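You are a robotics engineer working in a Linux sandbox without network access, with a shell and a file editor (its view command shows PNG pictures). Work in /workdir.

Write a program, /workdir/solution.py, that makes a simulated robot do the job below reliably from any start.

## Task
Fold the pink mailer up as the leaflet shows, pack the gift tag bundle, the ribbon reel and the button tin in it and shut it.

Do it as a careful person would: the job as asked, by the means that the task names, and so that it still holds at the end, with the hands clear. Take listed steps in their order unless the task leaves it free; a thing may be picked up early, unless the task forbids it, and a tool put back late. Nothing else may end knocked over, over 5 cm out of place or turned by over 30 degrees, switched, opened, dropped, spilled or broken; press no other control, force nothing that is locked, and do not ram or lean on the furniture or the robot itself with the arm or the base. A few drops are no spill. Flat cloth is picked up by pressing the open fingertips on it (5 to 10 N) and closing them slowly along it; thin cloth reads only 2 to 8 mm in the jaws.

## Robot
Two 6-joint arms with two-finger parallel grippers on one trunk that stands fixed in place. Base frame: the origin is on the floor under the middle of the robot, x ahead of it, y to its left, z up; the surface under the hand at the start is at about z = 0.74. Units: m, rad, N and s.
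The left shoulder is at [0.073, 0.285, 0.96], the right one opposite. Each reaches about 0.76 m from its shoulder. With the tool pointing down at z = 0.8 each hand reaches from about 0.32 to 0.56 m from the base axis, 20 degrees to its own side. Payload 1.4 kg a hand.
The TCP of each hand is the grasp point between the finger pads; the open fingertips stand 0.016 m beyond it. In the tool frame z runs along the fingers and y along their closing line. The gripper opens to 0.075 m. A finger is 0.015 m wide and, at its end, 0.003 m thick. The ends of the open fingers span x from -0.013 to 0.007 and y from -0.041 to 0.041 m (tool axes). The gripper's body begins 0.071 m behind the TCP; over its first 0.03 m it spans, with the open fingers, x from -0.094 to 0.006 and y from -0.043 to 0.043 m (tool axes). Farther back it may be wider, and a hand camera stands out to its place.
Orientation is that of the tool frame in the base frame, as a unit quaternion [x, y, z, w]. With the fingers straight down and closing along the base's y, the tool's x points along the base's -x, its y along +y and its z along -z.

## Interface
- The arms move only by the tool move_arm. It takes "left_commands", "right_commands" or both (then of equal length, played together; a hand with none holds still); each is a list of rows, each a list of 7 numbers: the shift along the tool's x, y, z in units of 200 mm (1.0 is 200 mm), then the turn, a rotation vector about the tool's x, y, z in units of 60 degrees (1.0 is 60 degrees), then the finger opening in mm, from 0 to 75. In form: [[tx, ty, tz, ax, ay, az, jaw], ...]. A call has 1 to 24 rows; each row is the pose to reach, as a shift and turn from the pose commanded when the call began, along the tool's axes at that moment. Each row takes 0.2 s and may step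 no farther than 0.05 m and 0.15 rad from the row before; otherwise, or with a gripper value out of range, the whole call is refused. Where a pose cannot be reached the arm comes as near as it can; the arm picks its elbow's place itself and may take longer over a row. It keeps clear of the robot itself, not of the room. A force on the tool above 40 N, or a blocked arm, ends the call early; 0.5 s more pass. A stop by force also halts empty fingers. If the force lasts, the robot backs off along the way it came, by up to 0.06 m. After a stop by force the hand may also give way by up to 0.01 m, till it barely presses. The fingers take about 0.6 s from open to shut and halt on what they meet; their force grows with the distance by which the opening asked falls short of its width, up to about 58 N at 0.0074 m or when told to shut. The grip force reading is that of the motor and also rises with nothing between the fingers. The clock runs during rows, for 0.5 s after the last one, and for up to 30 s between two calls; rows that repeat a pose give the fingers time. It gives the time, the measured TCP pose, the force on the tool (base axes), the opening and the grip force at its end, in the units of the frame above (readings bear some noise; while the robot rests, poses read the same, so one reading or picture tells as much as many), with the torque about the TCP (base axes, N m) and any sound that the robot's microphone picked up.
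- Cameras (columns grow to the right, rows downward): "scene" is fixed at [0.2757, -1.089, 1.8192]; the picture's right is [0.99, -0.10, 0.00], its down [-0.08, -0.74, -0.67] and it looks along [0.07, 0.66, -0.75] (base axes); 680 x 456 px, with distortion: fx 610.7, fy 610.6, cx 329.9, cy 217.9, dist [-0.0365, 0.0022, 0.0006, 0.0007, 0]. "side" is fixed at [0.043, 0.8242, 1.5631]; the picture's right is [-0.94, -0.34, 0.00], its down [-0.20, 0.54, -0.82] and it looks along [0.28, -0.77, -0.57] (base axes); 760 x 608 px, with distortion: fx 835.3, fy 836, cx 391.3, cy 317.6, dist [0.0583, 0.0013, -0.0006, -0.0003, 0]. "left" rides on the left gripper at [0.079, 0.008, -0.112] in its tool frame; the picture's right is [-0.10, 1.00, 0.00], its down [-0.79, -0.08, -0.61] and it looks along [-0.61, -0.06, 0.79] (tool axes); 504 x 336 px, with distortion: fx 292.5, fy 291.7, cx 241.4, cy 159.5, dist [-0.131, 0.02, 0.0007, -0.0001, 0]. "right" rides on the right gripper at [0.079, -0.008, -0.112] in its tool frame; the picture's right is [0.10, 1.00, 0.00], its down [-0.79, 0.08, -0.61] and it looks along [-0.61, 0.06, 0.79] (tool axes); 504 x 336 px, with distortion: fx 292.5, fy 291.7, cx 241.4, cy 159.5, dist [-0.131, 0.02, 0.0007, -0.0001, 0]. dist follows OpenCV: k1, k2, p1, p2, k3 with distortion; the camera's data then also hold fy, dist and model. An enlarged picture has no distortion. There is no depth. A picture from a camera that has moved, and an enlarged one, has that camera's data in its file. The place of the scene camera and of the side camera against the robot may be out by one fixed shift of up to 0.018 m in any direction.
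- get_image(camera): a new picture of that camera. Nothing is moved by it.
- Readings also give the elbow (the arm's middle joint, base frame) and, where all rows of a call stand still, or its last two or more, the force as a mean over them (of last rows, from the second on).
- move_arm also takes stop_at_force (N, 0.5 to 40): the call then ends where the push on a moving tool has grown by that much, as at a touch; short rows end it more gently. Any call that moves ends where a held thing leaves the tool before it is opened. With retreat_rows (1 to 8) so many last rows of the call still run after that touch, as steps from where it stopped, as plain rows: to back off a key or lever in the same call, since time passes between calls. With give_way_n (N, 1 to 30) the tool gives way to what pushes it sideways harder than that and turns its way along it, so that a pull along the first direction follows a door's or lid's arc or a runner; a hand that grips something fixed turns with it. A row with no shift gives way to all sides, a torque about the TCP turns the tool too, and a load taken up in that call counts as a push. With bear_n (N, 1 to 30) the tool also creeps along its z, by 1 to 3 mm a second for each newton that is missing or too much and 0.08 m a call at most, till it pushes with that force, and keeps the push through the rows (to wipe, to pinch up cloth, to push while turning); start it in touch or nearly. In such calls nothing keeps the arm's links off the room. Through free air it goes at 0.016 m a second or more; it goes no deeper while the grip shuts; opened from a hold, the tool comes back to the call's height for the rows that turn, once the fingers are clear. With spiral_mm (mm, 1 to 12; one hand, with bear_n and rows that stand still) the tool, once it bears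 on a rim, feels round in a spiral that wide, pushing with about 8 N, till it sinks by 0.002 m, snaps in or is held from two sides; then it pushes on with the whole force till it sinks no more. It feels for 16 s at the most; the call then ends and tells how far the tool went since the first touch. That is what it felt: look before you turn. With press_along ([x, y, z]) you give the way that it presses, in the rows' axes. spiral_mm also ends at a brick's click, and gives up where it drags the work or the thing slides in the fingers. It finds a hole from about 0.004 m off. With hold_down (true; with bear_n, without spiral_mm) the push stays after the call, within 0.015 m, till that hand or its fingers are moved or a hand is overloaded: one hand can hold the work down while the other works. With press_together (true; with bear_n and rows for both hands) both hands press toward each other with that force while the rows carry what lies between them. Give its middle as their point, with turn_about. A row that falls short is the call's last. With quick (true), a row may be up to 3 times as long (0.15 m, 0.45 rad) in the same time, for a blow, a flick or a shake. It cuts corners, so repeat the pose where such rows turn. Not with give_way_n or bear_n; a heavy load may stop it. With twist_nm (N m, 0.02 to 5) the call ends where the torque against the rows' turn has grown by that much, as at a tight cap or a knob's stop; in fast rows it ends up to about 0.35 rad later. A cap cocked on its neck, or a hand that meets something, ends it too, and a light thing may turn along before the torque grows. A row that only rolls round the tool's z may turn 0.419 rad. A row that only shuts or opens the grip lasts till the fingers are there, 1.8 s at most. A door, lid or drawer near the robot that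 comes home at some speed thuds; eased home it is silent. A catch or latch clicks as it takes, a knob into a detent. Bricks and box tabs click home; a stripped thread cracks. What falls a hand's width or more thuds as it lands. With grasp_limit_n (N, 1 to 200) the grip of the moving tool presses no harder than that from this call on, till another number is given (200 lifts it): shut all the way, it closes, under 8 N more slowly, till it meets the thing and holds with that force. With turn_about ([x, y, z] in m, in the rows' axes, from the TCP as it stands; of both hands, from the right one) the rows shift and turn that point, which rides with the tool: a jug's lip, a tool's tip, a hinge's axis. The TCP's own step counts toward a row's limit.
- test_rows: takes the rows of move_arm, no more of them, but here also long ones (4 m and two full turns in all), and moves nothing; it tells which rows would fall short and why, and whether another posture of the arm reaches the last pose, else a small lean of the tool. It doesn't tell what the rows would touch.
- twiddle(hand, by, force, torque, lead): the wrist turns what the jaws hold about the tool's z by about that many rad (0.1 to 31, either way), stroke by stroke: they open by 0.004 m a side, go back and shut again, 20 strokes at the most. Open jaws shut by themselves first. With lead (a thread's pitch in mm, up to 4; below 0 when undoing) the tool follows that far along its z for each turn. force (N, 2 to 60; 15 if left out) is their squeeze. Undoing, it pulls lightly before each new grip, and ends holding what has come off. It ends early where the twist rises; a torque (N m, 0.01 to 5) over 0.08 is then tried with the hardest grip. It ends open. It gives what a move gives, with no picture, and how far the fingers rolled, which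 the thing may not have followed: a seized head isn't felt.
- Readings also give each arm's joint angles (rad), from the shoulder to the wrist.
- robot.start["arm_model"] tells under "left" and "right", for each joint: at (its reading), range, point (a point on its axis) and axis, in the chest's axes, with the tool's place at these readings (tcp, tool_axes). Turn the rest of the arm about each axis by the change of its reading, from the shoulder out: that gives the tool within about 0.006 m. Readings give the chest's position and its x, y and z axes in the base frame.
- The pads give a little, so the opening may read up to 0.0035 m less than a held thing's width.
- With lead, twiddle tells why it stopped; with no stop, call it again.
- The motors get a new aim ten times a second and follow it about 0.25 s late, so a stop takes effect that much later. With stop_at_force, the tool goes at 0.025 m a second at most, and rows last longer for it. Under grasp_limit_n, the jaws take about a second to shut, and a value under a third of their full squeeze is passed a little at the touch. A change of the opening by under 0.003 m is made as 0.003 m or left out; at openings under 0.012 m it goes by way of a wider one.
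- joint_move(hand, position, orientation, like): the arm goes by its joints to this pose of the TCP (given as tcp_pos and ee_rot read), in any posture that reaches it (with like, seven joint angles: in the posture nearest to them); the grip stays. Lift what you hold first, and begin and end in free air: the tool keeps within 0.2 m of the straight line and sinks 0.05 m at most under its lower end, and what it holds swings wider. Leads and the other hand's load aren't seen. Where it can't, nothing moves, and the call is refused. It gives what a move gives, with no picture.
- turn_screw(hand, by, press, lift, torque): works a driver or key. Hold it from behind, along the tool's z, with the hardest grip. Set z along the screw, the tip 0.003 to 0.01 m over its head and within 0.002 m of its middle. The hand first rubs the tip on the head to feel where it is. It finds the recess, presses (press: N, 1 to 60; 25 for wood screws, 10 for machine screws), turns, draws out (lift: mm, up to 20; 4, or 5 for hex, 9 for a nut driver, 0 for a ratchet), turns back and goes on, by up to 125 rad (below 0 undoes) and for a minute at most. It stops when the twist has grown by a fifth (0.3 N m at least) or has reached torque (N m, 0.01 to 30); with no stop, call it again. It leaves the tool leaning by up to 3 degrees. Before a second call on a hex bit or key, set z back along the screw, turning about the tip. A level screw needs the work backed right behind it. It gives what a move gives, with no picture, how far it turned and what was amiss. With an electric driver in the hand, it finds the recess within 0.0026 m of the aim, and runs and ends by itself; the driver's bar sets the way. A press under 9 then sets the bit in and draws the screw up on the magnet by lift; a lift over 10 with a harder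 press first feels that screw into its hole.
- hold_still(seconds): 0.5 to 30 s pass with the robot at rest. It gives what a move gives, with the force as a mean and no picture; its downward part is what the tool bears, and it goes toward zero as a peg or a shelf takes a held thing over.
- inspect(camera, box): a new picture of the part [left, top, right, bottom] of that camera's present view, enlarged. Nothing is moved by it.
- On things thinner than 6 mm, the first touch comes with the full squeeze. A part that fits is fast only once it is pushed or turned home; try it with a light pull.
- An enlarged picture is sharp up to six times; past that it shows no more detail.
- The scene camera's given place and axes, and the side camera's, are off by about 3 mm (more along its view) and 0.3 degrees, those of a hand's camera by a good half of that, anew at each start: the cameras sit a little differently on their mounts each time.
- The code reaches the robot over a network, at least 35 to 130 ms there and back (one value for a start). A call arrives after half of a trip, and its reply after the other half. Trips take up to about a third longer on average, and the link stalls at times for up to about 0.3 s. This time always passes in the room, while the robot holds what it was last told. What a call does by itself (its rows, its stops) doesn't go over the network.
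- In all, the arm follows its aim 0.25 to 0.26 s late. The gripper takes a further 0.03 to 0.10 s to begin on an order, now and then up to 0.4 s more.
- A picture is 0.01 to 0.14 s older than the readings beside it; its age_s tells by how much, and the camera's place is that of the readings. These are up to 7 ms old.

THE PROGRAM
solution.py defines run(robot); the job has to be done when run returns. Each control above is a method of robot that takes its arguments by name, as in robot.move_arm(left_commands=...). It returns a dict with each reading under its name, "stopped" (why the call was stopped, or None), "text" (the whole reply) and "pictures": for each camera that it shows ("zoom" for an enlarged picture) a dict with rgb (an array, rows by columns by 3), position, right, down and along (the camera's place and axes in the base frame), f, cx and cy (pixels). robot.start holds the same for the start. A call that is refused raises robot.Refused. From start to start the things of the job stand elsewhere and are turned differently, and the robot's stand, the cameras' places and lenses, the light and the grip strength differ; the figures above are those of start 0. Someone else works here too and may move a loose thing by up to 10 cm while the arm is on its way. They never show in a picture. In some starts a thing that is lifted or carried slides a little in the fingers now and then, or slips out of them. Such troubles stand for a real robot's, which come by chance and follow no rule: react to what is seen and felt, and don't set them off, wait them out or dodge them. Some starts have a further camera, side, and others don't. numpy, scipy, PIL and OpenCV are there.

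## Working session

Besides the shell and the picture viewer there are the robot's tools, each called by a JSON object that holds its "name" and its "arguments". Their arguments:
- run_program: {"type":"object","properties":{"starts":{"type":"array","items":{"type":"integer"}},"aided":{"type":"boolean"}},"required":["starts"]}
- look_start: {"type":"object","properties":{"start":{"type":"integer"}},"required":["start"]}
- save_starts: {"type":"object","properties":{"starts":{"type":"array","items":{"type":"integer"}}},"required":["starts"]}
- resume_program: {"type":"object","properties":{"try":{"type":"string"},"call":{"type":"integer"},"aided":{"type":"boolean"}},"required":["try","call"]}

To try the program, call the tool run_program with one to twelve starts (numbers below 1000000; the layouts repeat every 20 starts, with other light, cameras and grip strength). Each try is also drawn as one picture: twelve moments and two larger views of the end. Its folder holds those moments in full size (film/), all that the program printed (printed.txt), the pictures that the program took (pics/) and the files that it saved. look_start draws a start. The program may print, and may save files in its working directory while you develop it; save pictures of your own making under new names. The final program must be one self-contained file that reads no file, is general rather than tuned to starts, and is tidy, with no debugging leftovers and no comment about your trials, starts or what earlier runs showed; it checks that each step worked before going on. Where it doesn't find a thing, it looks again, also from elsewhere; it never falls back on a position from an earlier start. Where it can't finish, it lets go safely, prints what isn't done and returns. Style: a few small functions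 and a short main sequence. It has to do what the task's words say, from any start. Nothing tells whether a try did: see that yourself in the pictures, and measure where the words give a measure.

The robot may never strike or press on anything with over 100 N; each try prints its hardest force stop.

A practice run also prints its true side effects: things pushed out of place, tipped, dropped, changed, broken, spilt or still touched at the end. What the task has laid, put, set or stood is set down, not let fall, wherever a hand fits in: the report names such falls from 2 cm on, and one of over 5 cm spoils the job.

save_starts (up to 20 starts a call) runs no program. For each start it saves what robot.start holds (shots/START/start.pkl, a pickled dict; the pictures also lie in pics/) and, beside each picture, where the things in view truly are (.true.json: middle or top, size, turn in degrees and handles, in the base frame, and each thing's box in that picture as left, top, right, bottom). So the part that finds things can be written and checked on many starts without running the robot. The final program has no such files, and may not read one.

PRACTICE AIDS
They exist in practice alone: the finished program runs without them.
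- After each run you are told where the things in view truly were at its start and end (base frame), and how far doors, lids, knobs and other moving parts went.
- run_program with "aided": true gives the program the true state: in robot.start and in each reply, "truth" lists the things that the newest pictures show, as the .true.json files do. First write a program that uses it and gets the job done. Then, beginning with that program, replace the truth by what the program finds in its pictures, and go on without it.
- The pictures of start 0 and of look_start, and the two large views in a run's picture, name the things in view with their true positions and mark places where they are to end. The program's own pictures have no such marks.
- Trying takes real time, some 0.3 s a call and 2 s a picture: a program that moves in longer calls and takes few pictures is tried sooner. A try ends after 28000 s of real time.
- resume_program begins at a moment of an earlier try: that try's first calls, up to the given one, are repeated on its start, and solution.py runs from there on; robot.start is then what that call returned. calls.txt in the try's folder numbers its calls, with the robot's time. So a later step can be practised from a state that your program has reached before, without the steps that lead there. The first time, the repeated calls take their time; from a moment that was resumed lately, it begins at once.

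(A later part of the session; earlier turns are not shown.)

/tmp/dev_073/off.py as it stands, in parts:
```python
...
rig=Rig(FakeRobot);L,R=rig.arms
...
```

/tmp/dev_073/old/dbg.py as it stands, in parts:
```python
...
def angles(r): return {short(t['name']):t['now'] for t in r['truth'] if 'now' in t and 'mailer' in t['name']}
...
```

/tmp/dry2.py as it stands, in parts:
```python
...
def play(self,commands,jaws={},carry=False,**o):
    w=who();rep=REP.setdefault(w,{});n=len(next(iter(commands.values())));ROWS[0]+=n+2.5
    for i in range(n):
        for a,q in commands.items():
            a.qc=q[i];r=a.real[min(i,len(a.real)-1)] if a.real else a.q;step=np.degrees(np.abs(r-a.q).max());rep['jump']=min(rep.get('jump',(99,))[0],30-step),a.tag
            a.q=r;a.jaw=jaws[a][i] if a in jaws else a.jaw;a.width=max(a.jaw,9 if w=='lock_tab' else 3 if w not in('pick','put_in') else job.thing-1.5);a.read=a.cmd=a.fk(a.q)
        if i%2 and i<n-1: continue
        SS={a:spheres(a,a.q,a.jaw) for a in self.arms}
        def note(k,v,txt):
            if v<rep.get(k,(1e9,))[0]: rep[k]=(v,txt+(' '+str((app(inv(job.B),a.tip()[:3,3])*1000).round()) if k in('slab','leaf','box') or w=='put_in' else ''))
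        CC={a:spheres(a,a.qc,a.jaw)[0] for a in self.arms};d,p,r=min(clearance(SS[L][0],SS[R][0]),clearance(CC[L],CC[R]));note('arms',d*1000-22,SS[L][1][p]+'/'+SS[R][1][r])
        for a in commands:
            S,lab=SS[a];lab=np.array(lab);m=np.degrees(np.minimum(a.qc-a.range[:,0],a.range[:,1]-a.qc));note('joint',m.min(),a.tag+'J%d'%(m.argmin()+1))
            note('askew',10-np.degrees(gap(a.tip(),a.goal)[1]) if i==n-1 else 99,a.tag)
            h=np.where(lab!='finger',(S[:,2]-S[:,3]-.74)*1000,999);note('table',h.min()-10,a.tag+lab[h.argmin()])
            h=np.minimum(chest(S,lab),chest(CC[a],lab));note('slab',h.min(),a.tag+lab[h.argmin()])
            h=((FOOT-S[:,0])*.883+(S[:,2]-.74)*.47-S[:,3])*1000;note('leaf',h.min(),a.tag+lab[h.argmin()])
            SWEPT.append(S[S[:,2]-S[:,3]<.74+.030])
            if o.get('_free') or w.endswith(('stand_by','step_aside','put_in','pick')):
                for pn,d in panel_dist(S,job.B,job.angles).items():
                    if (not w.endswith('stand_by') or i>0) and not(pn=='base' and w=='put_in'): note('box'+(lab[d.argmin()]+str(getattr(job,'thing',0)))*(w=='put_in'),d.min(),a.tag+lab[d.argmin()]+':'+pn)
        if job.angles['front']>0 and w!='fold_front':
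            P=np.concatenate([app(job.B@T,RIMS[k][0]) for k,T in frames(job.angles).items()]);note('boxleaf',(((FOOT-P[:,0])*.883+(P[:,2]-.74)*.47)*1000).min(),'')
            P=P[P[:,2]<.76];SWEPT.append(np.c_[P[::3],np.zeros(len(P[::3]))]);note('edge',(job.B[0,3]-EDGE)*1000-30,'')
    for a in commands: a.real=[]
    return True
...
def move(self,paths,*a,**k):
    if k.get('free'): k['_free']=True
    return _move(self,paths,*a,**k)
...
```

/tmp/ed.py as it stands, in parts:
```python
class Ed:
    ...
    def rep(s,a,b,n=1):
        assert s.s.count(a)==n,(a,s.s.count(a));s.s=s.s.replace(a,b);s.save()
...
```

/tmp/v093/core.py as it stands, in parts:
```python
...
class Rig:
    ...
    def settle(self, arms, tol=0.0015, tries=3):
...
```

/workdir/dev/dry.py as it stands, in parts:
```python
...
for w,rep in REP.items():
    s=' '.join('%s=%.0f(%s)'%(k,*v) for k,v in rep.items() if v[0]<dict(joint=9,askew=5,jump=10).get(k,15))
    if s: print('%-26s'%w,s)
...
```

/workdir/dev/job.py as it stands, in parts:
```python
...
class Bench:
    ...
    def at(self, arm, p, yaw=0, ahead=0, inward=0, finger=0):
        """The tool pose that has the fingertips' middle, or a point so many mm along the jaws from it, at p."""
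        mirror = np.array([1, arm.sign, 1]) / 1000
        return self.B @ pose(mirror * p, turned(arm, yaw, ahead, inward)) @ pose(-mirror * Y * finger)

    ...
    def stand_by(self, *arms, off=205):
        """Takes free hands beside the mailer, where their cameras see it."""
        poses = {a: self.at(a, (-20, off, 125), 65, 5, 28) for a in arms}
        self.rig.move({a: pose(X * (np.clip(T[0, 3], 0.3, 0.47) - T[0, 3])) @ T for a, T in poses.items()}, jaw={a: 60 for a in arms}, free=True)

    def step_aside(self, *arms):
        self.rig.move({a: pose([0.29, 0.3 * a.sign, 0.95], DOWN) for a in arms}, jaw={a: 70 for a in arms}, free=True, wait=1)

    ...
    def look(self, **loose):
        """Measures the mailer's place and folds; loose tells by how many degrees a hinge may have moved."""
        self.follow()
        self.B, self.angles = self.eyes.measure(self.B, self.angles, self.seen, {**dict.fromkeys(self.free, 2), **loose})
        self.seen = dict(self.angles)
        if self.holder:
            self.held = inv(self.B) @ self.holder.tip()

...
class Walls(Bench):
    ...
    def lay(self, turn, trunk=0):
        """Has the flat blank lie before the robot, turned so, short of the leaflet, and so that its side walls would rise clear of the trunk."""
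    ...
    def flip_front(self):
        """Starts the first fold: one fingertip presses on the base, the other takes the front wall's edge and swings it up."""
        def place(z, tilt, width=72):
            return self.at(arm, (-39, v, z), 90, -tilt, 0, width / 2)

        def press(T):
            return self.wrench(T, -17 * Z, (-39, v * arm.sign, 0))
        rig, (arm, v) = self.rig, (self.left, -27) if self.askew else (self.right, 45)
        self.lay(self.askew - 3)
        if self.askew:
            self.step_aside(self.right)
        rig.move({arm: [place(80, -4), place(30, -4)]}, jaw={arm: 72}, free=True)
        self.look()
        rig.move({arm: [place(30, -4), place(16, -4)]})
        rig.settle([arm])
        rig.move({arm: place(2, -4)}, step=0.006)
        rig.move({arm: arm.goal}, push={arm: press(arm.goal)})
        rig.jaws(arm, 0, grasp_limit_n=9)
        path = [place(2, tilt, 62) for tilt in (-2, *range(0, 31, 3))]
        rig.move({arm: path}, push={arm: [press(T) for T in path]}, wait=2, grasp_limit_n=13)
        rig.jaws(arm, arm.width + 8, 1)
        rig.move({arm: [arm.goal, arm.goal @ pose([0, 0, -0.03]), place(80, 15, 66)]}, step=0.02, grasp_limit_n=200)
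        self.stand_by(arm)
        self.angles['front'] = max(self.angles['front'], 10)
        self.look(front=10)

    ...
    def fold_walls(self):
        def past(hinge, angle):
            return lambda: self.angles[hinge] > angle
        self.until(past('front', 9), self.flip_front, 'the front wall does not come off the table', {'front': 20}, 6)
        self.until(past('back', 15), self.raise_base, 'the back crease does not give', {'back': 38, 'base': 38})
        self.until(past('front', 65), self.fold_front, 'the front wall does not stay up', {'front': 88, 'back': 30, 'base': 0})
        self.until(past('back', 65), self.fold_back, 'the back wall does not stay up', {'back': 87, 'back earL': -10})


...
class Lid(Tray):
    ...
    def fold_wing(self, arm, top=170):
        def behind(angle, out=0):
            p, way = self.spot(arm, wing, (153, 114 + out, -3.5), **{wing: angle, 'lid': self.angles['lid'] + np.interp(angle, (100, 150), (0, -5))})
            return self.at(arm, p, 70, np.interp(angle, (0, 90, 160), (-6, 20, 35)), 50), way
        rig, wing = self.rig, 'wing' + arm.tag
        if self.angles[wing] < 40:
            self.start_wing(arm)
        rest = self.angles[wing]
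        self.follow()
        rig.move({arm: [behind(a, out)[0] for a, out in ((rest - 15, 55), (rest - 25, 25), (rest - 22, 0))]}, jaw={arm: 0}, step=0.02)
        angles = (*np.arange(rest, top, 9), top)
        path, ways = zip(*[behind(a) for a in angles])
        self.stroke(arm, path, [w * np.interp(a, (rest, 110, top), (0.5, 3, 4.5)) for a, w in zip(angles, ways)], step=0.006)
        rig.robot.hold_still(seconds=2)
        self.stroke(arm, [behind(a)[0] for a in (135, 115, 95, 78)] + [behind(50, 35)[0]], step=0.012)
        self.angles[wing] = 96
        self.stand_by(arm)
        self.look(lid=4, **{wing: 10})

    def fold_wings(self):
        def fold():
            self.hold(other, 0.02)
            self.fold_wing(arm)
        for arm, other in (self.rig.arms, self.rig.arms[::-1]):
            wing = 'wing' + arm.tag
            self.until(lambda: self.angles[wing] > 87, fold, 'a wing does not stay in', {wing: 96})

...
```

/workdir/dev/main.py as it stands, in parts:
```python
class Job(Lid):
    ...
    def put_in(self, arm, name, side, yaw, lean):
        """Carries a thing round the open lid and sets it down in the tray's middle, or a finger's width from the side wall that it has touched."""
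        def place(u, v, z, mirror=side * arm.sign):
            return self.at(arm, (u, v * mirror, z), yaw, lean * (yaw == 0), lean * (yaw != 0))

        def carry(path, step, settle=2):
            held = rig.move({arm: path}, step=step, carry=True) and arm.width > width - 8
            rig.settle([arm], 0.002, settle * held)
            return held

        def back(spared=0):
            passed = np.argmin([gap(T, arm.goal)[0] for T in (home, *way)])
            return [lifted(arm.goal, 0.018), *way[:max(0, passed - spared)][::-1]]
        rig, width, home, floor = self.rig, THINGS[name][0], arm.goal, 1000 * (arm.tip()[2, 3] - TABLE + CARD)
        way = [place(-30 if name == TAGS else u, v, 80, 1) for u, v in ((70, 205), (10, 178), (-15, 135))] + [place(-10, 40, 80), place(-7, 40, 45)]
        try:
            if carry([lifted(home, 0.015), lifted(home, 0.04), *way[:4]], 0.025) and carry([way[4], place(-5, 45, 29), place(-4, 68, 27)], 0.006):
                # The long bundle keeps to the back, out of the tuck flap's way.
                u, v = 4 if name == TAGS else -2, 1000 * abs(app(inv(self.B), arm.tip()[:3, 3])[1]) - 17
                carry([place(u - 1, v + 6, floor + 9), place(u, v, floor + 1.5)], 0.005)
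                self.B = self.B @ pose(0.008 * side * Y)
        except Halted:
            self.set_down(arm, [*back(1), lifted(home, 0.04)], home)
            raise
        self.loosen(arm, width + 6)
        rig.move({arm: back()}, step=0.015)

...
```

```bash
cd /workdir/dev; cat > e1.py <<'E'
from ed import Ed
j=Ed('job.py')
j.rep("""        rig, (arm, v) = self.rig, (self.left, -27) if self.askew else (self.right, 45)
        self.lay(self.askew - 3)
        if self.askew:
            self.step_aside(self.right)
        rig.move({arm: [place(80, -4), place(30, -4)]}, jaw={arm: 72}, free=True)
        self.look()
        rig.move({arm: [place(30, -4), place(16, -4)]})
        rig.settle([arm])
        rig.move({arm: place(2, -4)}, step=0.006)
""","""        rig, (arm, v) = self.rig, (self.left, -27) if self.askew else (self.right, 45)
        self.lay(self.askew - 3)
        if self.askew:
            self.step_aside(self.right)
        # Where the wall juts over the table's edge, the finger reaches lower.
        dip = -8 if self.B[0, 3] < self.foot - 0.298 else -4
        rig.move({arm: [place(80, dip), place(30, dip)]}, jaw={arm: 72}, free=True)
        self.look()
        rig.move({arm: [place(30, dip), place(16, dip)]})
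        rig.settle([arm])
        rig.move({arm: place(2, dip)}, step=0.006)
""")
j.rep("for tilt in (-2, *range(0, 31, 3))]","for tilt in (*range(dip + 2, 0, 2), *range(0, 31, 3))]")
j.rep("{'front': 20}, 6)","{'front': 20}, 8)")
j.rep("""        self.angles[wing] = 96
        self.stand_by(arm)
        self.look(lid=4, **{wing: 10})
""","""        self.angles[wing] = 96
        self.stand_by(arm)
        rig.move({arm: self.at(arm, (-5, 135, 130), 90, 12, 10)}, jaw={arm: 75}, free=True)
        self.look(lid=4, **{wing: 10})
        self.stand_by(arm)
""")
j.rep("self.angles[wing] > 87","self.angles[wing] > 80")
j=Ed('main.py')
j.rep("[:3, 3])[1]) - 17\n","[:3, 3])[1]) - 17 - 1.5 * side\n")
E
python3 e1.py; sed "s/if o.get('_free') or/if o.get('_free') or w=='fold_wing' and i==n-1 and a.jaw==75 or/; s/.get(k,15))/.get(k,40 if 'wing' in w else 15))/" dry.py > /tmp/dry2.py; for f in 0.555 0.65 0.75; do python3 /tmp/dry2.py $f | grep "fold_wing\|flip\|FAILED"; done
```

```text
fold_wing                  box=24(Rfinger:flap [  -5. -135.  130.])
flip_front                 joint=9(RJ4)
fold_wing                  box=24(Rfinger:flap [  -5. -135.  130.])
flip_front                 joint=9(RJ4) askew=3(R)
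fold_wing                  box=24(Rfinger:flap [  -5. -135.  130.])
```

```bash
cd /workdir/dev && ls && cat mk.sh && wc -l *.py | tail -30
```

```text
bench.py
box.py
cal.py
core.py
dbg.py
dry.py
dryall.sh
e1.py
ed.py
geo.py
items.py
job.py
last.py
lay.py
lib0.py
lk.py
lkl.py
main.py
mk.sh
mont.py
off.py
old
pics.py
plot.py
pr.sh
t1.py
t2.py
t3.py
vis.py
vis0.py
x1.py
x2.py
x3.py
x4.py
x5.py
x6.py
x7.py
x8.py
#!/bin/bash
# dev build: mk.sh [extra.py ...]; final build: mk.sh final
cd /workdir/dev
if [ "$1" = final ]; then cat core.py box.py vis.py items.py cal.py job.py main.py > /workdir/solution.py
else cat core.py box.py vis.py items.py cal.py job.py main.py dbg.py "$@" > /workdir/solution.py; fi
    84 dry.py
    37 e1.py
     7 ed.py
    89 geo.py
   102 items.py
   639 job.py
     8 last.py
     8 lay.py
    79 lib0.py
    10 lk.py
     5 lkl.py
   242 main.py
    14 mont.py
    15 off.py
    11 pics.py
    14 plot.py
    19 t1.py
    22 t2.py
    19 t3.py
   206 vis.py
    48 vis0.py
     9 x1.py
     1 x2.py
     8 x3.py
    28 x4.py
     5 x5.py
    17 x6.py
     6 x7.py
    30 x8.py
  2432 total
```

```bash
cd /workdir/dev && cat job.py
```

```text
TRUNK = 0.169


def turned(arm, yaw=0, ahead=0, inward=0):
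    """Fingers down, the wide side turned by yaw from ahead to the other arm, then pointing ahead and to the other arm."""
    return rot(-Y, ahead) @ rot(X, -arm.sign * inward) @ rot(Z, -arm.sign * yaw) @ DOWN


def polar(r, deg):
    return r * np.array([np.cos(np.radians(deg)), np.sin(np.radians(deg))])


def lifted(T, z):
    return pose(z * Z) @ T


class Bench:
    """The mailer's place and folds, and the basic moves on it. Places are in mm in the mailer's frame, v toward the arm's own side."""

    def __init__(self, robot):
        self.rig = Rig(robot)
        self.eyes = Eyes(self.rig)
        self.left, self.right = self.rig.arms
        self.angles, self.seen = dict.fromkeys(PANELS, 0.0), dict.fromkeys(PANELS, 0.0)
        self.free = [name for name in PANELS if not name.startswith(('base', 'top'))]
        self.holder = None

    def at(self, arm, p, yaw=0, ahead=0, inward=0, finger=0):
        """The tool pose that has the fingertips' middle, or a point so many mm along the jaws from it, at p."""
        mirror = np.array([1, arm.sign, 1]) / 1000
        return self.B @ pose(mirror * p, turned(arm, yaw, ahead, inward)) @ pose(-mirror * Y * finger)

    def spot(self, arm, panel, p, **angles):
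        """Where a place on the flat blank comes to lie, and the way its panel faces."""
        mirror = np.array([1, arm.sign, 1]) / 1000
        T = frames({**self.angles, **angles})[panel]
        return app(T, mirror * p) / mirror, self.B[:3, :3] @ T[:3, 2]

    def grip(self, arm, panel, p, way, face, **angles):
        """The tool pose with the fingers along a panel's two faces, their tips at its flat place p and pointing this way."""
        z = np.r_[polar(1, way) * [1, arm.sign], 0]
        y = -face * arm.sign * Z
        return self.B @ frames({**self.angles, **angles})[panel] @ pose(np.array([p[0], p[1] * arm.sign, 1.5]) / 1000, np.c_[np.cross(y, z), y, z])

    def on_front(self, arm, **angles):
        return self.grip(arm, 'front', (-76, 42), -38, -1, **angles)

    def wrench(self, T, force, p):
        """The load at the fingertips of the pose T when the tool pushes with force (mailer's axes) through the point p."""
        F = self.B[:3, :3] @ force
        return np.r_[F, np.cross(app(self.B, np.divide(p, 1000)) - T[:3, 3], F)]

    def other(self, arm):
        return self.left if arm is self.right else self.right

    def stand_by(self, *arms, off=205):
        """Takes free hands beside the mailer, where their cameras see it."""
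        poses = {a: self.at(a, (-20, off, 125), 65, 5, 28) for a in arms}
        self.rig.move({a: pose(X * (np.clip(T[0, 3], 0.3, 0.47) - T[0, 3])) @ T for a, T in poses.items()}, jaw={a: 60 for a in arms}, free=True)

    def step_aside(self, *arms):
        self.rig.move({a: pose([0.29, 0.3 * a.sign, 0.95], DOWN) for a in arms}, jaw={a: 70 for a in arms}, free=True, wait=1)

    def hover(self, y, yaw=0):
        """Takes both hands high over the table, so far to their sides, and turns their cameras toward the middle by yaw."""
        self.rig.move({a: easy(a, np.array([0.33, y * a.sign, 0.97]), -yaw * a.sign) for a in self.rig.arms}, free=True, wait=1)

    def look(self, **loose):
        """Measures the mailer's place and folds; loose tells by how many degrees a hinge may have moved."""
        self.follow()
        self.B, self.angles = self.eyes.measure(self.B, self.angles, self.seen, {**dict.fromkeys(self.free, 2), **loose})
        self.seen = dict(self.angles)
        if self.holder:
            self.held = inv(self.B) @ self.holder.tip()

    def back_off(self, arm):
        """Takes all load off a hand, opens it a little and lifts it, away from the trunk."""
        with suppress(Halted):
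            self.rig.move({arm: arm.tip()})
        with suppress(Halted):
            self.rig.jaws(arm, max(arm.width + 8, 20), grasp_limit_n=200)
        for z in (0.02, 0.06):
            with suppress(Halted):
                self.rig.move({arm: pose([0.03 * (arm.goal[0, 3] < 0.26), 0, z * (arm.goal[2, 3] + z < 0.97)]) @ arm.goal}, step=0.04)

    def recover(self):
        """After a move that was cut short, both hands back off and stand by."""
        self.holder = None
        for arm in self.rig.arms:
            self.back_off(arm)
        self.stand_by(*self.rig.arms)
        for arm in self.rig.arms:
            self.rig.anchor(arm)

    def until(self, done, act, trouble, aim={}, tries=3):
        """Acts until the result is there. After a move that was cut short, it looks how far the folds got toward their aim."""
        for left in range(tries, -1, -1):
            try:
                if done():
                    return
                if left:
                    act()
            except Halted:
                self.recover()
                self.angles.update(aim)
                self.look(**dict.fromkeys(aim, 20))
        raise Failed(trouble)

    def follow(self):
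        """Notes how the mailer has moved with the hand that holds it."""
        if self.holder:
            T = self.holder.tip()
            R = rot(Z, heading(T @ inv(self.held)))
            self.B = pose(np.r_[(T[:3, 3] - R @ self.held[:3, 3])[:2], TABLE], R)

    def pinch(self, arm, grip, hinges):
        """Takes a panel by its faces. grip gives the pose that holds it, the pose to shut from, the way out and the opening."""
        for _ in range(3):
            T, around, out, width = grip()
            self.rig.move({arm: [pose(out * d) @ around for d in (0.085, 0.045)]}, jaw={arm: width}, free=True)
            self.rig.move({arm: around}, step=0.012)
            self.rig.move({arm: T}, jaw={arm: 0}, step=0.003, wait=3, grasp_limit_n=200)
            if 1 < arm.width < 5:
                return
            self.release(arm, out)
            self.stand_by(arm)
            self.look(**hinges)
        raise Failed('the fingers do not get hold of the card')

    def release(self, arm, out):
        self.rig.move({arm: arm.goal}, jaw={arm: 22}, wait=1)
        self.rig.move({arm: [pose(out * d) @ arm.goal for d in (0.04, 0.08)]}, step=0.02)

    def slide(self, arm, B):
        """Slides the mailer over the table by a pinched wall."""
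        self.rig.move({arm: [T @ inv(self.B) @ arm.goal for T in divide(self.B, [B], 0.02, 0.1)]})
        self.B = B

    def hold(self, arm, forward=0, turn=0, aside=0):
        """Has this hand hold the mailer by its front wall, turned so before the robot, and the other stand by."""
        if self.holder is not arm or arm.width < 1:
            if heading(self.B) * arm.sign < -25:
                self.hold(self.other(arm))
            self.let_go()
            self.look(front=8, back=8)
            self.pinch(arm, lambda: (self.on_front(arm), self.on_front(arm), Z, 26), {'front': 15})
            self.angles['front'] = 90
            self.rig.move({arm: self.on_front(arm)})
        elif abs(heading(self.B) - turn) < 8:
            return
        self.slide(arm, pose([self.station + forward, aside, TABLE], rot(Z, turn)))
        self.rig.move({arm: arm.goal}, push={arm: -3 * Z})
        self.holder, self.held = arm, inv(self.B) @ arm.goal
        self.stand_by(self.other(arm))
        self.look(back=8)

    def let_go(self):
        if self.holder:
            self.follow()
            arm, self.holder = self.holder, None
            self.release(arm, unit(Z - arm.goal[:3, 2]))
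            self.stand_by(arm)

    def stroke(self, arm, path, forces=None, **options):
        """Pushes along a path with these forces while the hand that holds the mailer bears the opposite load."""
        paths, pushes = {arm: list(path)}, {arm: [np.zeros(3)] * len(path) if forces is None else list(forces)}
        if self.holder:
            T = self.holder.goal
            paths[self.holder] = [T] * len(path)
            pushes[self.holder] = [np.r_[-F - 3 * Z, -np.cross(P[:3, 3] - T[:3, 3], F) * Z] for P, F in zip(path, pushes[arm])]
        self.rig.move(paths, push=pushes, **options)


class Walls(Bench):
    """From the flat blank to upright front and back walls."""

    def drag(self, target):
        """Slides the flat blank over the table under two fingertips."""
        def spots(T, z):
            return {a: easy(a, app(T, [0.03, 0.125 * a.sign, z]), -65 * a.sign, 4) for a in rig.arms}

        def under_tips():
            left, right = (a.tip()[:3, 3] for a in rig.arms)
            v = unit((left - right) * [1, 1, 0])
            return pose(np.r_[(left + right)[:2] / 2, TABLE], np.c_[np.cross(v, Z), v, Z])
        rig = self.rig
        press = {a: -4 * Z for a in rig.arms}
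        rig.move(spots(self.B, 0.05), jaw={a: 0 for a in rig.arms}, free=True)
        self.look()
        rig.move(spots(self.B, 0.03))
        rig.move(spots(self.B, 0.003), step=0.01)
        rig.move(spots(self.B, 0.003), push=press)
        aim, held = self.B, inv(under_tips()) @ self.B
        for _ in range(3):
            if max(np.divide(gap(self.B, target), (0.005, 0.04))) > 1:
                steps = divide(aim, [target @ inv(self.B) @ aim], 0.015, 0.1)
                paths = {a: [spots(T, 0.003)[a] for T in steps] for a in rig.arms}
                rig.move(paths, push={a: press[a] + 1.5 * unit((paths[a][-1] - a.goal)[:3, 3] + 1e-6) for a in rig.arms})
                aim, self.B = steps[-1], under_tips() @ held
        rig.move({a: [lifted(a.tip(), z) for z in (0.005, 0.07)] for a in rig.arms}, jaw={a: 40 for a in rig.arms})
        self.stand_by(*rig.arms)
        self.look()

    def lay(self, turn, trunk=0):
        """Has the flat blank lie before the robot, turned so, short of the leaflet, and so that its side walls would rise clear of the trunk."""
        def leeway(turn):
            ahead = rot(Z, turn)[0, :2] / 1000
            return trunk - min(ahead @ (-31, v) for v in (-205, 205)), self.foot - max((panel[3] @ ahead).max() for panel in PANELS.values())

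        def placed():
            (x, y), (near, far) = self.B[:2, 3], leeway(heading(self.B))
            return max(near, aim - 0.016) < x < min(far + 0.002, aim + 0.012) and abs(y) < 0.025 and abs(heading(self.B) - turn) < 5.5

        def drag():
            # The fingertips creep on the card, so they aim past the place.
            self.drag(pose([aim + 0.008, -0.12 * self.B[1, 3], TABLE], rot(Z, turn + 0.15 * (turn - heading(self.B)))))
        near, far = leeway(turn)
        aim = min(max(far - np.interp(self.foot, (0.56, 0.6), (0.008, 0.016)), (near + far) / 2), self.station + 0.005)
        try:
            self.until(placed, drag, 'the blank does not slide into place', tries=4)
        except Failed:
            if np.hypot(self.B[0, 3] - aim, self.B[1, 3]) > 0.04:
                raise

    def flip_front(self):
        """Starts the first fold: one fingertip presses on the base, the other takes the front wall's edge and swings it up."""
        def place(z, tilt, width=72):
            return self.at(arm, (-39, v, z), 90, -tilt, 0, width / 2)

        def press(T):
            return self.wrench(T, -17 * Z, (-39, v * arm.sign, 0))
        rig, (arm, v) = self.rig, (self.left, -27) if self.askew else (self.right, 45)
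        self.lay(self.askew - 3)
        if self.askew:
            self.step_aside(self.right)
        # Where the wall juts over the table's edge, the finger reaches lower.
        dip = -8 if self.B[0, 3] < self.foot - 0.298 else -4
        rig.move({arm: [place(80, dip), place(30, dip)]}, jaw={arm: 72}, free=True)
        self.look()
        rig.move({arm: [place(30, dip), place(16, dip)]})
        rig.settle([arm])
        rig.move({arm: place(2, dip)}, step=0.006)
        rig.move({arm: arm.goal}, push={arm: press(arm.goal)})
        rig.jaws(arm, 0, grasp_limit_n=9)
        path = [place(2, tilt, 62) for tilt in (*range(dip + 2, 0, 2), *range(0, 31, 3))]
        rig.move({arm: path}, push={arm: [press(T) for T in path]}, wait=2, grasp_limit_n=13)
        rig.jaws(arm, arm.width + 8, 1)
        rig.move({arm: [arm.goal, arm.goal @ pose([0, 0, -0.03]), place(80, 15, 66)]}, step=0.02, grasp_limit_n=200)
        self.stand_by(arm)
        self.angles['front'] = max(self.angles['front'], 10)
        self.look(front=10)

    def raise_base(self, top=75):
        """Starts the back crease: with the back wall pinned, the base is swung up by the front wall's raised edge."""
        def place(u, z):
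            v = 25 + 55 * cramped
            return self.at(arm, (u, v, z), 90, np.interp(app(self.B, [u / 1000, -v / 1000, 0])[0], (0.21, 0.23, 0.255), (-13, -5, 10)), 30 + 16 * cramped)

        def pin(z):
            return self.at(other, (90, 40 - self.askew / 5 - 35 * cramped, z), 90, np.interp(self.B[0, 3] + z / 2000, (0.42, 0.52), (0, 20)), 30)

        def behind(back, front=27):
            edge = np.array([51.3, 1.5]) + polar(102.6, 180 - back) + polar(53.4, 180 - back - front) + polar(4.5, 270 - back - front)
            return place(*(edge - polar(12, 180 - max(back + front, 73))))
        rig, (other, arm), cramped = self.rig, self.rig.arms, self.foot < 0.575
        self.lay(self.askew - 3 - 20 * cramped, TRUNK)
        rig.move({other: [pin(100), pin(35)]}, jaw={other: 0}, free=True)
        rig.move({other: pin(5)}, step=0.006)
        rig.move({other: pin(5)}, push={other: -15 * Z})
        rig.move({arm: [place(-122, 80), place(-120, 25)]}, jaw={arm: 0}, free=True)
        rig.move({arm: place(-117, 7)}, step=0.008)
        rig.settle([arm])
        rig.move({arm: place(-100, 6)}, push={arm: (2.5 + cramped) * self.B[:3, 0]}, step=0.004)
        arc = [behind(a) for a in np.linspace(0, top, 11)]
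        rig.move({arm: arc}, push={arm: [f * self.B[:3, 0] for f in np.linspace(2.5 + cramped, 3, 11)]}, step=0.01, wait=8)
        rig.move({arm: [pose(self.B[:3, 0] * -0.012) @ T for T in arc[:3:-1]] + [self.at(arm, (-75, 70, 150), 90, 5, 35)]}, step=0.02)
        rig.move({other: [pin(z) for z in (5, 20, 120)]}, step=0.02)
        self.angles.update(back=38, base=38)
        self.stand_by(other, arm)
        self.look(base=20, back=20, front=8)

    def bend(self, arm, pose_at, start, top, brace):
        """Turns a pinched wall from start to top and back to its new rest; the base bears on the table at brace."""
        def load(a, rest):
            moment = 0.0075 * max(0, min(a - rest, 0.32 * a + 10))
            return self.wrench(pose_at(a), -moment / 0.103 * Z, brace) + self.wrench(pose_at(a), -1.5 * Z, np.multiply(brace, [-1, 1, 1]))
        up, down = np.linspace(start, top, 12)[1:], np.linspace(top, 90, 6)[1:]
        loads = [load(a, 20) for a in up]
        self.rig.move({arm: [pose_at(a) for a in up]}, push={arm: loads}, wait=10)
        with suppress(Halted):
            self.rig.move({arm: arm.goal}, push={arm: loads[-1] - np.r_[3 * Z, 0, 0, 0]})
        self.rig.robot.hold_still(seconds=15)
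        self.rig.move({arm: [pose_at(a) for a in down]}, push={arm: [load(a, 90) for a in down]})

    def fold_front(self):
< truncated lines 298-365 >
...t - 18, *more)[0] for more in ((45, 45), (20, 15), (0, 0))]}, step=0.02)
        angles = (*np.arange(rest, top, 9), top)
        path, ways = zip(*[behind(a) for a in angles])
        self.stroke(arm, path, [w * np.interp(a - rest, (0, 20, 150), (0, 0.3, 0.7)) for a, w in zip(angles, ways)], step=0.006)
        self.follow()
        arm.goal = behind(top)[0]
        rig.settle([arm], 0.002)
        rig.robot.hold_still(seconds=3)
        self.stroke(arm, [behind(a)[0] for a in (135, 115, 95, 78)] + [behind(60, 25, 25)[0]], step=0.012)
        self.angles[ear] = 88

    def fold_ears(self):
        def fold():
            self.hold(other)
            for wall in ('front', 'back'):
                if self.angles[wall + ' ear' + arm.tag] < 65:
                    self.fold_ear(arm, wall)
            self.rig.move({arm: self.at(arm, (-20, 195, 110), -40, 10, 31)}, free=True)
            self.stand_by(arm)
            self.look(back=12, **dict.fromkeys(ears, 25))
        for arm, other in (self.rig.arms, self.rig.arms[::-1]):
            ears = ['front ear' + arm.tag, 'back ear' + arm.tag]
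            self.until(lambda: min(self.angles[e] for e in ears) >= 65, fold, 'an ear does not stay in', dict.fromkeys(ears, 88))

    def right_back(self, arm):
        """Pushes the back wall upright by the lid's wing."""
        def behind(back, out=0):
            return self.at(arm, self.spot(arm, 'lid', (135, 100 + out, -5), back=back)[0], 0, np.interp(back, (50, 100), (0, 8)), 58)
        rest = self.angles['back']
        self.rig.move({arm: [behind(95, 85), behind(rest - 10, 55), behind(rest - 10)]}, jaw={arm: 0}, step=0.02)
        self.rig.move({arm: [behind(a) for a in np.linspace(rest, 97, 4)]}, step=0.01, wait=5)
        self.rig.move({arm: [behind(72), behind(72, 60), behind(100, 85)]}, step=0.02)
        self.angles['back'] = 86
        self.stand_by(arm)
        self.look(back=10)

    def roll(self, arm, keys):
        path = [self.at(arm, (np.interp(z, (13, 40), (-7, -14)), v, z), 0, ahead, inward, -width / 2) for v, z, inward, ahead, width, _, _ in keys]
        self.stroke(arm, path, [self.B[:3, :3] @ [0, -arm.sign * k[5], -k[6]] for k in keys], step=0.007, jaw={arm: [k[4] for k in keys]})

    def lock_tab(self, arm):
        """Squeezes a rolled wall's two halves together and rubs the inner one down into its slot. False if the fingers meet no such wall."""
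        rig = self.rig
        self.roll(arm, self.TUCK)
        rig.move({arm: arm.goal}, jaw={arm: 0}, wait=2)
        width = arm.width
        if 5 < width < 12:
            rig.move({arm: self.at(arm, (-7, 89.7, 9), 0, 30)}, wait=4, grasp_limit_n=6)
            rig.move({arm: arm.goal}, push={arm: -11 * Z}, wait=5)
            rig.move({arm: arm.goal})
        rig.move({arm: arm.goal}, jaw={arm: 24}, wait=1, grasp_limit_n=200)
        return width > 5

    def get_under(self, arm):
        """Slips a fingertip under a flat side wall while the other hand tips the mailer up."""
        def tip(v, z, u=-28):
            return self.at(arm, (u, v, z), 0, 12, 45)
        rig, other = self.rig, self.holder
        level = pose((other.tip() - other.goal)[:3, 3] * [1, 1, 0]) @ other.goal
        tipped = [self.B @ about(0.2 * other.sign * Y, rot(X, -a * other.sign)) @ inv(self.B) @ level for a in (1.7, 3.4, 5)]
        rig.move({other: tipped, arm: [tip(240, 70), tip(232, 25)]}, jaw={arm: 0}, step=0.02)
        self.follow()
        rig.move({arm: [tip(222, 8), tip(188, 8)]}, step=0.008)
        rig.move({other: tipped[1::-1] + [level], arm: tip(184, 14, -15)}, push={other: -3 * Z}, step=0.008)
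        self.follow()

    def fold_side(self, arm):
        """Rolls a side wall up and over the ears and presses its tab home."""
        rig, clicks, hinges = self.rig, self.rig.clicks, [name + arm.tag for name in ('outer', 'top', 'inner')]
        if self.angles['back'] < 87 and 'outerR' in self.free:
            self.right_back(arm)
        if self.angles[hinges[0]] < 25:
            self.get_under(arm)
            self.roll(arm, [*self.LIFT, *self.OVER])
        else:
            rig.move({arm: self.at(arm, (-14, 185, 105), 0, 20, 40)}, jaw={arm: 35}, free=True)
            self.roll(arm, self.AGAIN)
        for _ in range(3):
            if rig.clicks > clicks or not self.lock_tab(arm):
                break
        rig.move({arm: [lifted(arm.goal, z) for z in (0.05, 0.085)]}, step=0.02)
        self.angles.update(dict.fromkeys(hinges, 90 if rig.clicks > clicks else 55), back=90)
        self.angles.update({name + arm.tag: 90 for name in ('front ear', 'back ear')})
        if rig.clicks > clicks:
            self.seat_tab(arm)
        self.stand_by(arm)
        self.look(back=4, **dict(zip(hinges, (15, 10, 10))))

    def seat_tab(self, arm):
        def over(z):
            return self.at(arm, (0, 85.5, z), 80, 14, 22)
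        rig = self.rig
        self.follow()
        rig.move({arm: [over(95), over(72)]}, jaw={arm: 0}, free=True)
        rig.settle([arm])
        rig.move({arm: over(59)}, step=0.005)
        rig.move({arm: over(57)}, push={arm: -12 * Z}, wait=3)
        rig.move({arm: [over(z) for z in (57, 70, 110)]}, step=0.02)

    def fold_sides(self):
        def fold():
            self.hold(other)
            self.fold_side(arm)
        for arm, other in (self.rig.arms[::-1], self.rig.arms):
            clicks, parts = self.rig.clicks, [name + arm.tag for name in ('outer', 'top', 'inner', 'front ear', 'back ear')]
            self.until(lambda: self.rig.clicks > clicks and self.angles[parts[0]] > 75, fold,
                       'the %s side wall does not lock' % arm.side, dict.fromkeys(parts[:3], 75))
            self.angles.update(dict.fromkeys(parts, 90))
            self.free = [name for name in self.free if name not in parts]


class Lid(Tray):
    """The wings, the tuck flap and the lid."""

    def start_wing(self, arm, top=104):
        def pose_at(angle):
            return self.grip(arm, wing, (160, 106), -130, 1, **{wing: angle})

        def grip():
            T = pose_at(self.angles[wing])
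            return T, T, -T[:3, 2], 26
        wing = 'wing' + arm.tag
        self.pinch(arm, grip, {wing: 20, 'lid': 6})
        self.rig.move({arm: [pose_at(a) for a in np.linspace(self.angles[wing], top, 9)[1:]]}, wait=4)
        self.rig.move({arm: [pose_at(a) for a in (80, 0.55 * top)]})
        self.release(arm, -arm.goal[:3, 2])
        self.angles[wing] = 0.55 * top

    def fold_wing(self, arm, top=170):
        def behind(angle, out=0):
            p, way = self.spot(arm, wing, (153, 114 + out, -3.5), **{wing: angle, 'lid': self.angles['lid'] + np.interp(angle, (100, 150), (0, -5))})
            return self.at(arm, p, 70, np.interp(angle, (0, 90, 160), (-6, 20, 35)), 50), way
        rig, wing = self.rig, 'wing' + arm.tag
        if self.angles[wing] < 40:
            self.start_wing(arm)
        rest = self.angles[wing]
        self.follow()
        rig.move({arm: [behind(a, out)[0] for a, out in ((rest - 15, 55), (rest - 25, 25), (rest - 22, 0))]}, jaw={arm: 0}, step=0.02)
        angles = (*np.arange(rest, top, 9), top)
        path, ways = zip(*[behind(a) for a in angles])
        self.stroke(arm, path, [w * np.interp(a, (rest, 110, top), (0.5, 3, 4.5)) for a, w in zip(angles, ways)], step=0.006)
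        rig.robot.hold_still(seconds=2)
        self.stroke(arm, [behind(a)[0] for a in (135, 115, 95, 78)] + [behind(50, 35)[0]], step=0.012)
        self.angles[wing] = 96
        self.stand_by(arm)
        rig.move({arm: self.at(arm, (-5, 135, 130), 90, 12, 10)}, jaw={arm: 75}, free=True)
        self.look(lid=4, **{wing: 10})
        self.stand_by(arm)

    def fold_wings(self):
        def fold():
            self.hold(other, 0.02)
            self.fold_wing(arm)
        for arm, other in (self.rig.arms, self.rig.arms[::-1]):
            wing = 'wing' + arm.tag
            self.until(lambda: self.angles[wing] > 80, fold, 'a wing does not stay in', {wing: 96})

    def start_flap(self, arm):
        def pose_at(lid, flap):
            return self.grip(arm, 'flap', (226, 40), -142, 1, lid=lid, flap=flap)

        def grip():
            T = pose_at(self.angles['lid'], self.angles['flap'])
            return T, T, unit(Z - T[:3, 2]), 26
        self.hold(self.other(arm), 0.02)
        self.rig.move({arm: self.at(arm, (10, 160, 200), 70, 10, 45)}, free=True)
        self.pinch(arm, grip, {'lid': 8, 'flap': 20})
        self.stroke(arm, [pose_at(-18 * s, 96 * s) for s in np.linspace(0, 1, 9)[1:]], [self.B[:3, 0] * f for f in np.linspace(1, 3, 8)], wait=10)
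        self.stroke(arm, [pose_at(-9, 75), pose_at(0, 55)])
        self.release(arm, -arm.goal[:3, 2])
        self.angles.update(lid=0, flap=50)

    def astride(self, arm, lid, flap, lean=0, r=36, lift=1, behind=0):
        """The pose and opening with one finger behind the lid and the other's tip on the flap's outside."""
        F = frames({**self.angles, 'lid': lid, 'flap': flap})
        R = F['lid'][:3, :3] @ rot(Y, lean)
        tip = app(F['flap'], np.array([204 + r, 25 * arm.sign, -lift]) / 1000)
        width = (app(inv(F['lid']), tip)[2] + behind / 1000) / R[:, 2].dot(F['lid'][:3, 2])
        return self.B @ pose(tip - R[:, 2] * width / 2, R @ rot(Y, 90) @ turned(arm, 90, 0, 30)), 1000 * width

    def fold_flap(self, arm):
        """Rolls the tuck flap in and keeps it so between the fingers."""
        self.follow()
        rest, lid = self.angles['flap'] + 4, self.angles['lid'] - 2
        T, width = self.astride(arm, lid, rest, 0, 39, 12, 6)
        self.rig.move({arm: [T @ pose([0, 0, -0.045]), T]}, jaw={arm: width + 4}, step=0.02)
        angles = np.linspace(rest, 132, 9)
        path, widths = zip(*[self.astride(arm, lid + np.interp(a, (rest, rest + 10, 90), (0, 5, 6)), a, 0, np.interp(a, (90, 120), (39, 36)),
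                                          np.interp(a, (60, 110), (4, 1)), np.interp(a, (90, 120), (6, 1))) for a in angles])
        self.stroke(arm, path, [-Z * np.interp(a, (rest, 95, 132), (1, 4, 3)) for a in angles], step=0.006, jaw={arm: widths})
        self.stroke(arm, [self.round_lid(arm, lid + 6)], [-2 * Z], step=0.005, jaw={arm: 31})
        self.stroke(arm, [arm.goal])
        self.angles.update(lid=lid + 6, flap=143)

    def round_lid(self, arm, lid, off=0):
        """The pose that has the lid and its rolled flap deep between the fingers."""
        place = np.array([161, 25 * arm.sign, 15.5 + off]) / 1000
        return self.B @ frames({**self.angles, 'lid': lid})['lid'] @ pose(place, rot(Y, 90) @ turned(arm, 90, 0, 30))

    def start_lid(self, arm):
        """Swings the lid well down between the fingers, so that its crease gives, and lets it come back."""
        rig = self.rig
        self.hold(self.other(arm), 0.02)
        self.fold_flap(arm)
        self.let_go()
        path = [self.round_lid(arm, a) for a in np.linspace(self.angles['lid'], 64, 8)[1:]]
        rig.move({arm: path}, push={arm: [self.wrench(T, -Z, (-51, 25 * arm.sign, 0)) for T in path]}, step=0.01, wait=12)
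        rig.move({arm: [self.round_lid(arm, a) for a in (54, 44, 34)]}, step=0.01)
        rig.move({arm: self.round_lid(arm, 34, 13)}, jaw={arm: [66]}, step=0.003, wait=1)
        rig.move({arm: arm.goal @ pose([0, 0, -0.065])}, step=0.015)
        self.stand_by(arm)
        self.angles.update(lid=30, flap=82)
        self.look(lid=12, flap=12)

    def lower_lid(self, arm):
        """Takes the corner of lid and flap between the fingertips, squeezes the flap in on the way down, lets it go behind the front wall and presses the lid home."""
        def descend(*keys):
            path, widths = zip(*[self.astride(arm, lid, flap, lid - ahead, 35, 0) for lid, flap, ahead, _ in keys])
            rig.move({arm: [T @ pose([0, 0, -0.003]) for T in path]}, jaw={arm: widths}, push={arm: [-k[3] * Z for k in keys]}, step=0.004)

        def on_lid(lid, ahead, width):
            tip = self.spot(arm, 'lid', (174, 25, -1), lid=lid)[0]
            return self.at(arm, tip - rot(-Y, ahead) @ X * width / 2, 90, ahead, 30)
        rig, lid, flap = self.rig, self.angles['lid'], self.angles['flap']
        T, width = self.astride(arm, lid, flap, lid + 3, 35, 0, 3)
        rig.move({arm: [lifted(T, 0.045), lifted(T, 0.018)]}, jaw={arm: width}, free=True)
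        rig.settle([arm], 0.002, 2)
        descend((lid, flap, -3, 0), (lid + 3, 92, -3, 1.8))
        descend((lid + 5, 105, -1, 2.8), (lid + 6, 118, 4, 2.8), (lid + 7, 130, 10, 2))
        descend((max(lid + 8, 50), 130, 22, 1.8), (max(lid + 9, 56), 130, 27, 2))
        descend((max(lid + 10, 62), 130, 31, 2.2), (max(lid + 11, 68), 130, 35, 2.5))
        keys = np.array([(70, 22, 31, 2.8), (72, 10, 32, 3), (76, -2, 36, 3.5)])
        rig.move({arm: [on_lid(*k[:3]) for k in keys]}, jaw={arm: keys[:, 2]}, push={arm: [-k[3] * Z for k in keys]}, step=0.004)
        keys = np.array([(84, -2, 42, 4.5), (92, -2, 42, 5)])
        rig.move({arm: [on_lid(*k[:3]) for k in keys]}, jaw={arm: keys[:, 2]}, push={arm: [-k[3] * Z for k in keys]}, step=0.004)
        rig.move({arm: arm.goal}, push={arm: -14 * Z}, wait=4)
        rig.move({arm: [lifted(arm.goal, z) for z in (0, 0.015, 0.1)]}, step=0.015)

    def press_lid(self, arm):
        def over(z):
            return self.at(arm, (-32, 0, z), 90, 8, 20)
        self.rig.move({arm: [over(150), over(110)]}, jaw={arm: 0}, free=True)
        self.rig.move({arm: over(56)}, push={arm: -4 * Z}, step=0.008)
        self.rig.move({arm: over(56)}, push={arm: -16 * Z}, wait=5)
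        self.rig.move({arm: [over(z) for z in (56, 70, 130)]}, step=0.02)

    def see_lid(self):
        """Measures the lid's angle by its outline, from low on both sides."""
        arms = self.rig.arms
        self.stand_by(*arms)
        self.angles.update(lid=75, flap=84)
        self.seen.update(lid=10, flap=84)
        self.look(lid=25, flap=10)
        self.rig.move({a: self.at(a, (-5, 190, 70), 90, 0, 45) for a in arms}, jaw={a: 75 for a in arms}, free=True)
        self.angles['lid'] = self.seen['lid'] = lid_angle([self.eyes.hand(a) for a in arms], self.B, self.angles)
        self.stand_by(*arms)
        if self.angles['lid'] < 62:
            self.look(lid=4, flap=10)

    def shut(self):
        def close():
            try:
                if self.angles['lid'] < 18:
                    self.start_lid(arm)
                elif self.angles['lid'] < 62:
                    self.lower_lid(arm)
                else:
                    self.press_lid(arm)
            except Halted:
                self.recover()
            self.see_lid()
        arm = self.right
        self.until(lambda: self.angles['flap'] > 40, lambda: self.start_flap(arm), 'the tuck flap does not bend', {'flap': 50})
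        self.until(lambda: self.angles['lid'] > 18, lambda: self.start_lid(arm), 'the lid does not bend', {'lid': 30, 'flap': 82})
        self.until(lambda: self.angles['lid'] > 85, close, 'the lid does not stay shut', tries=5)
```

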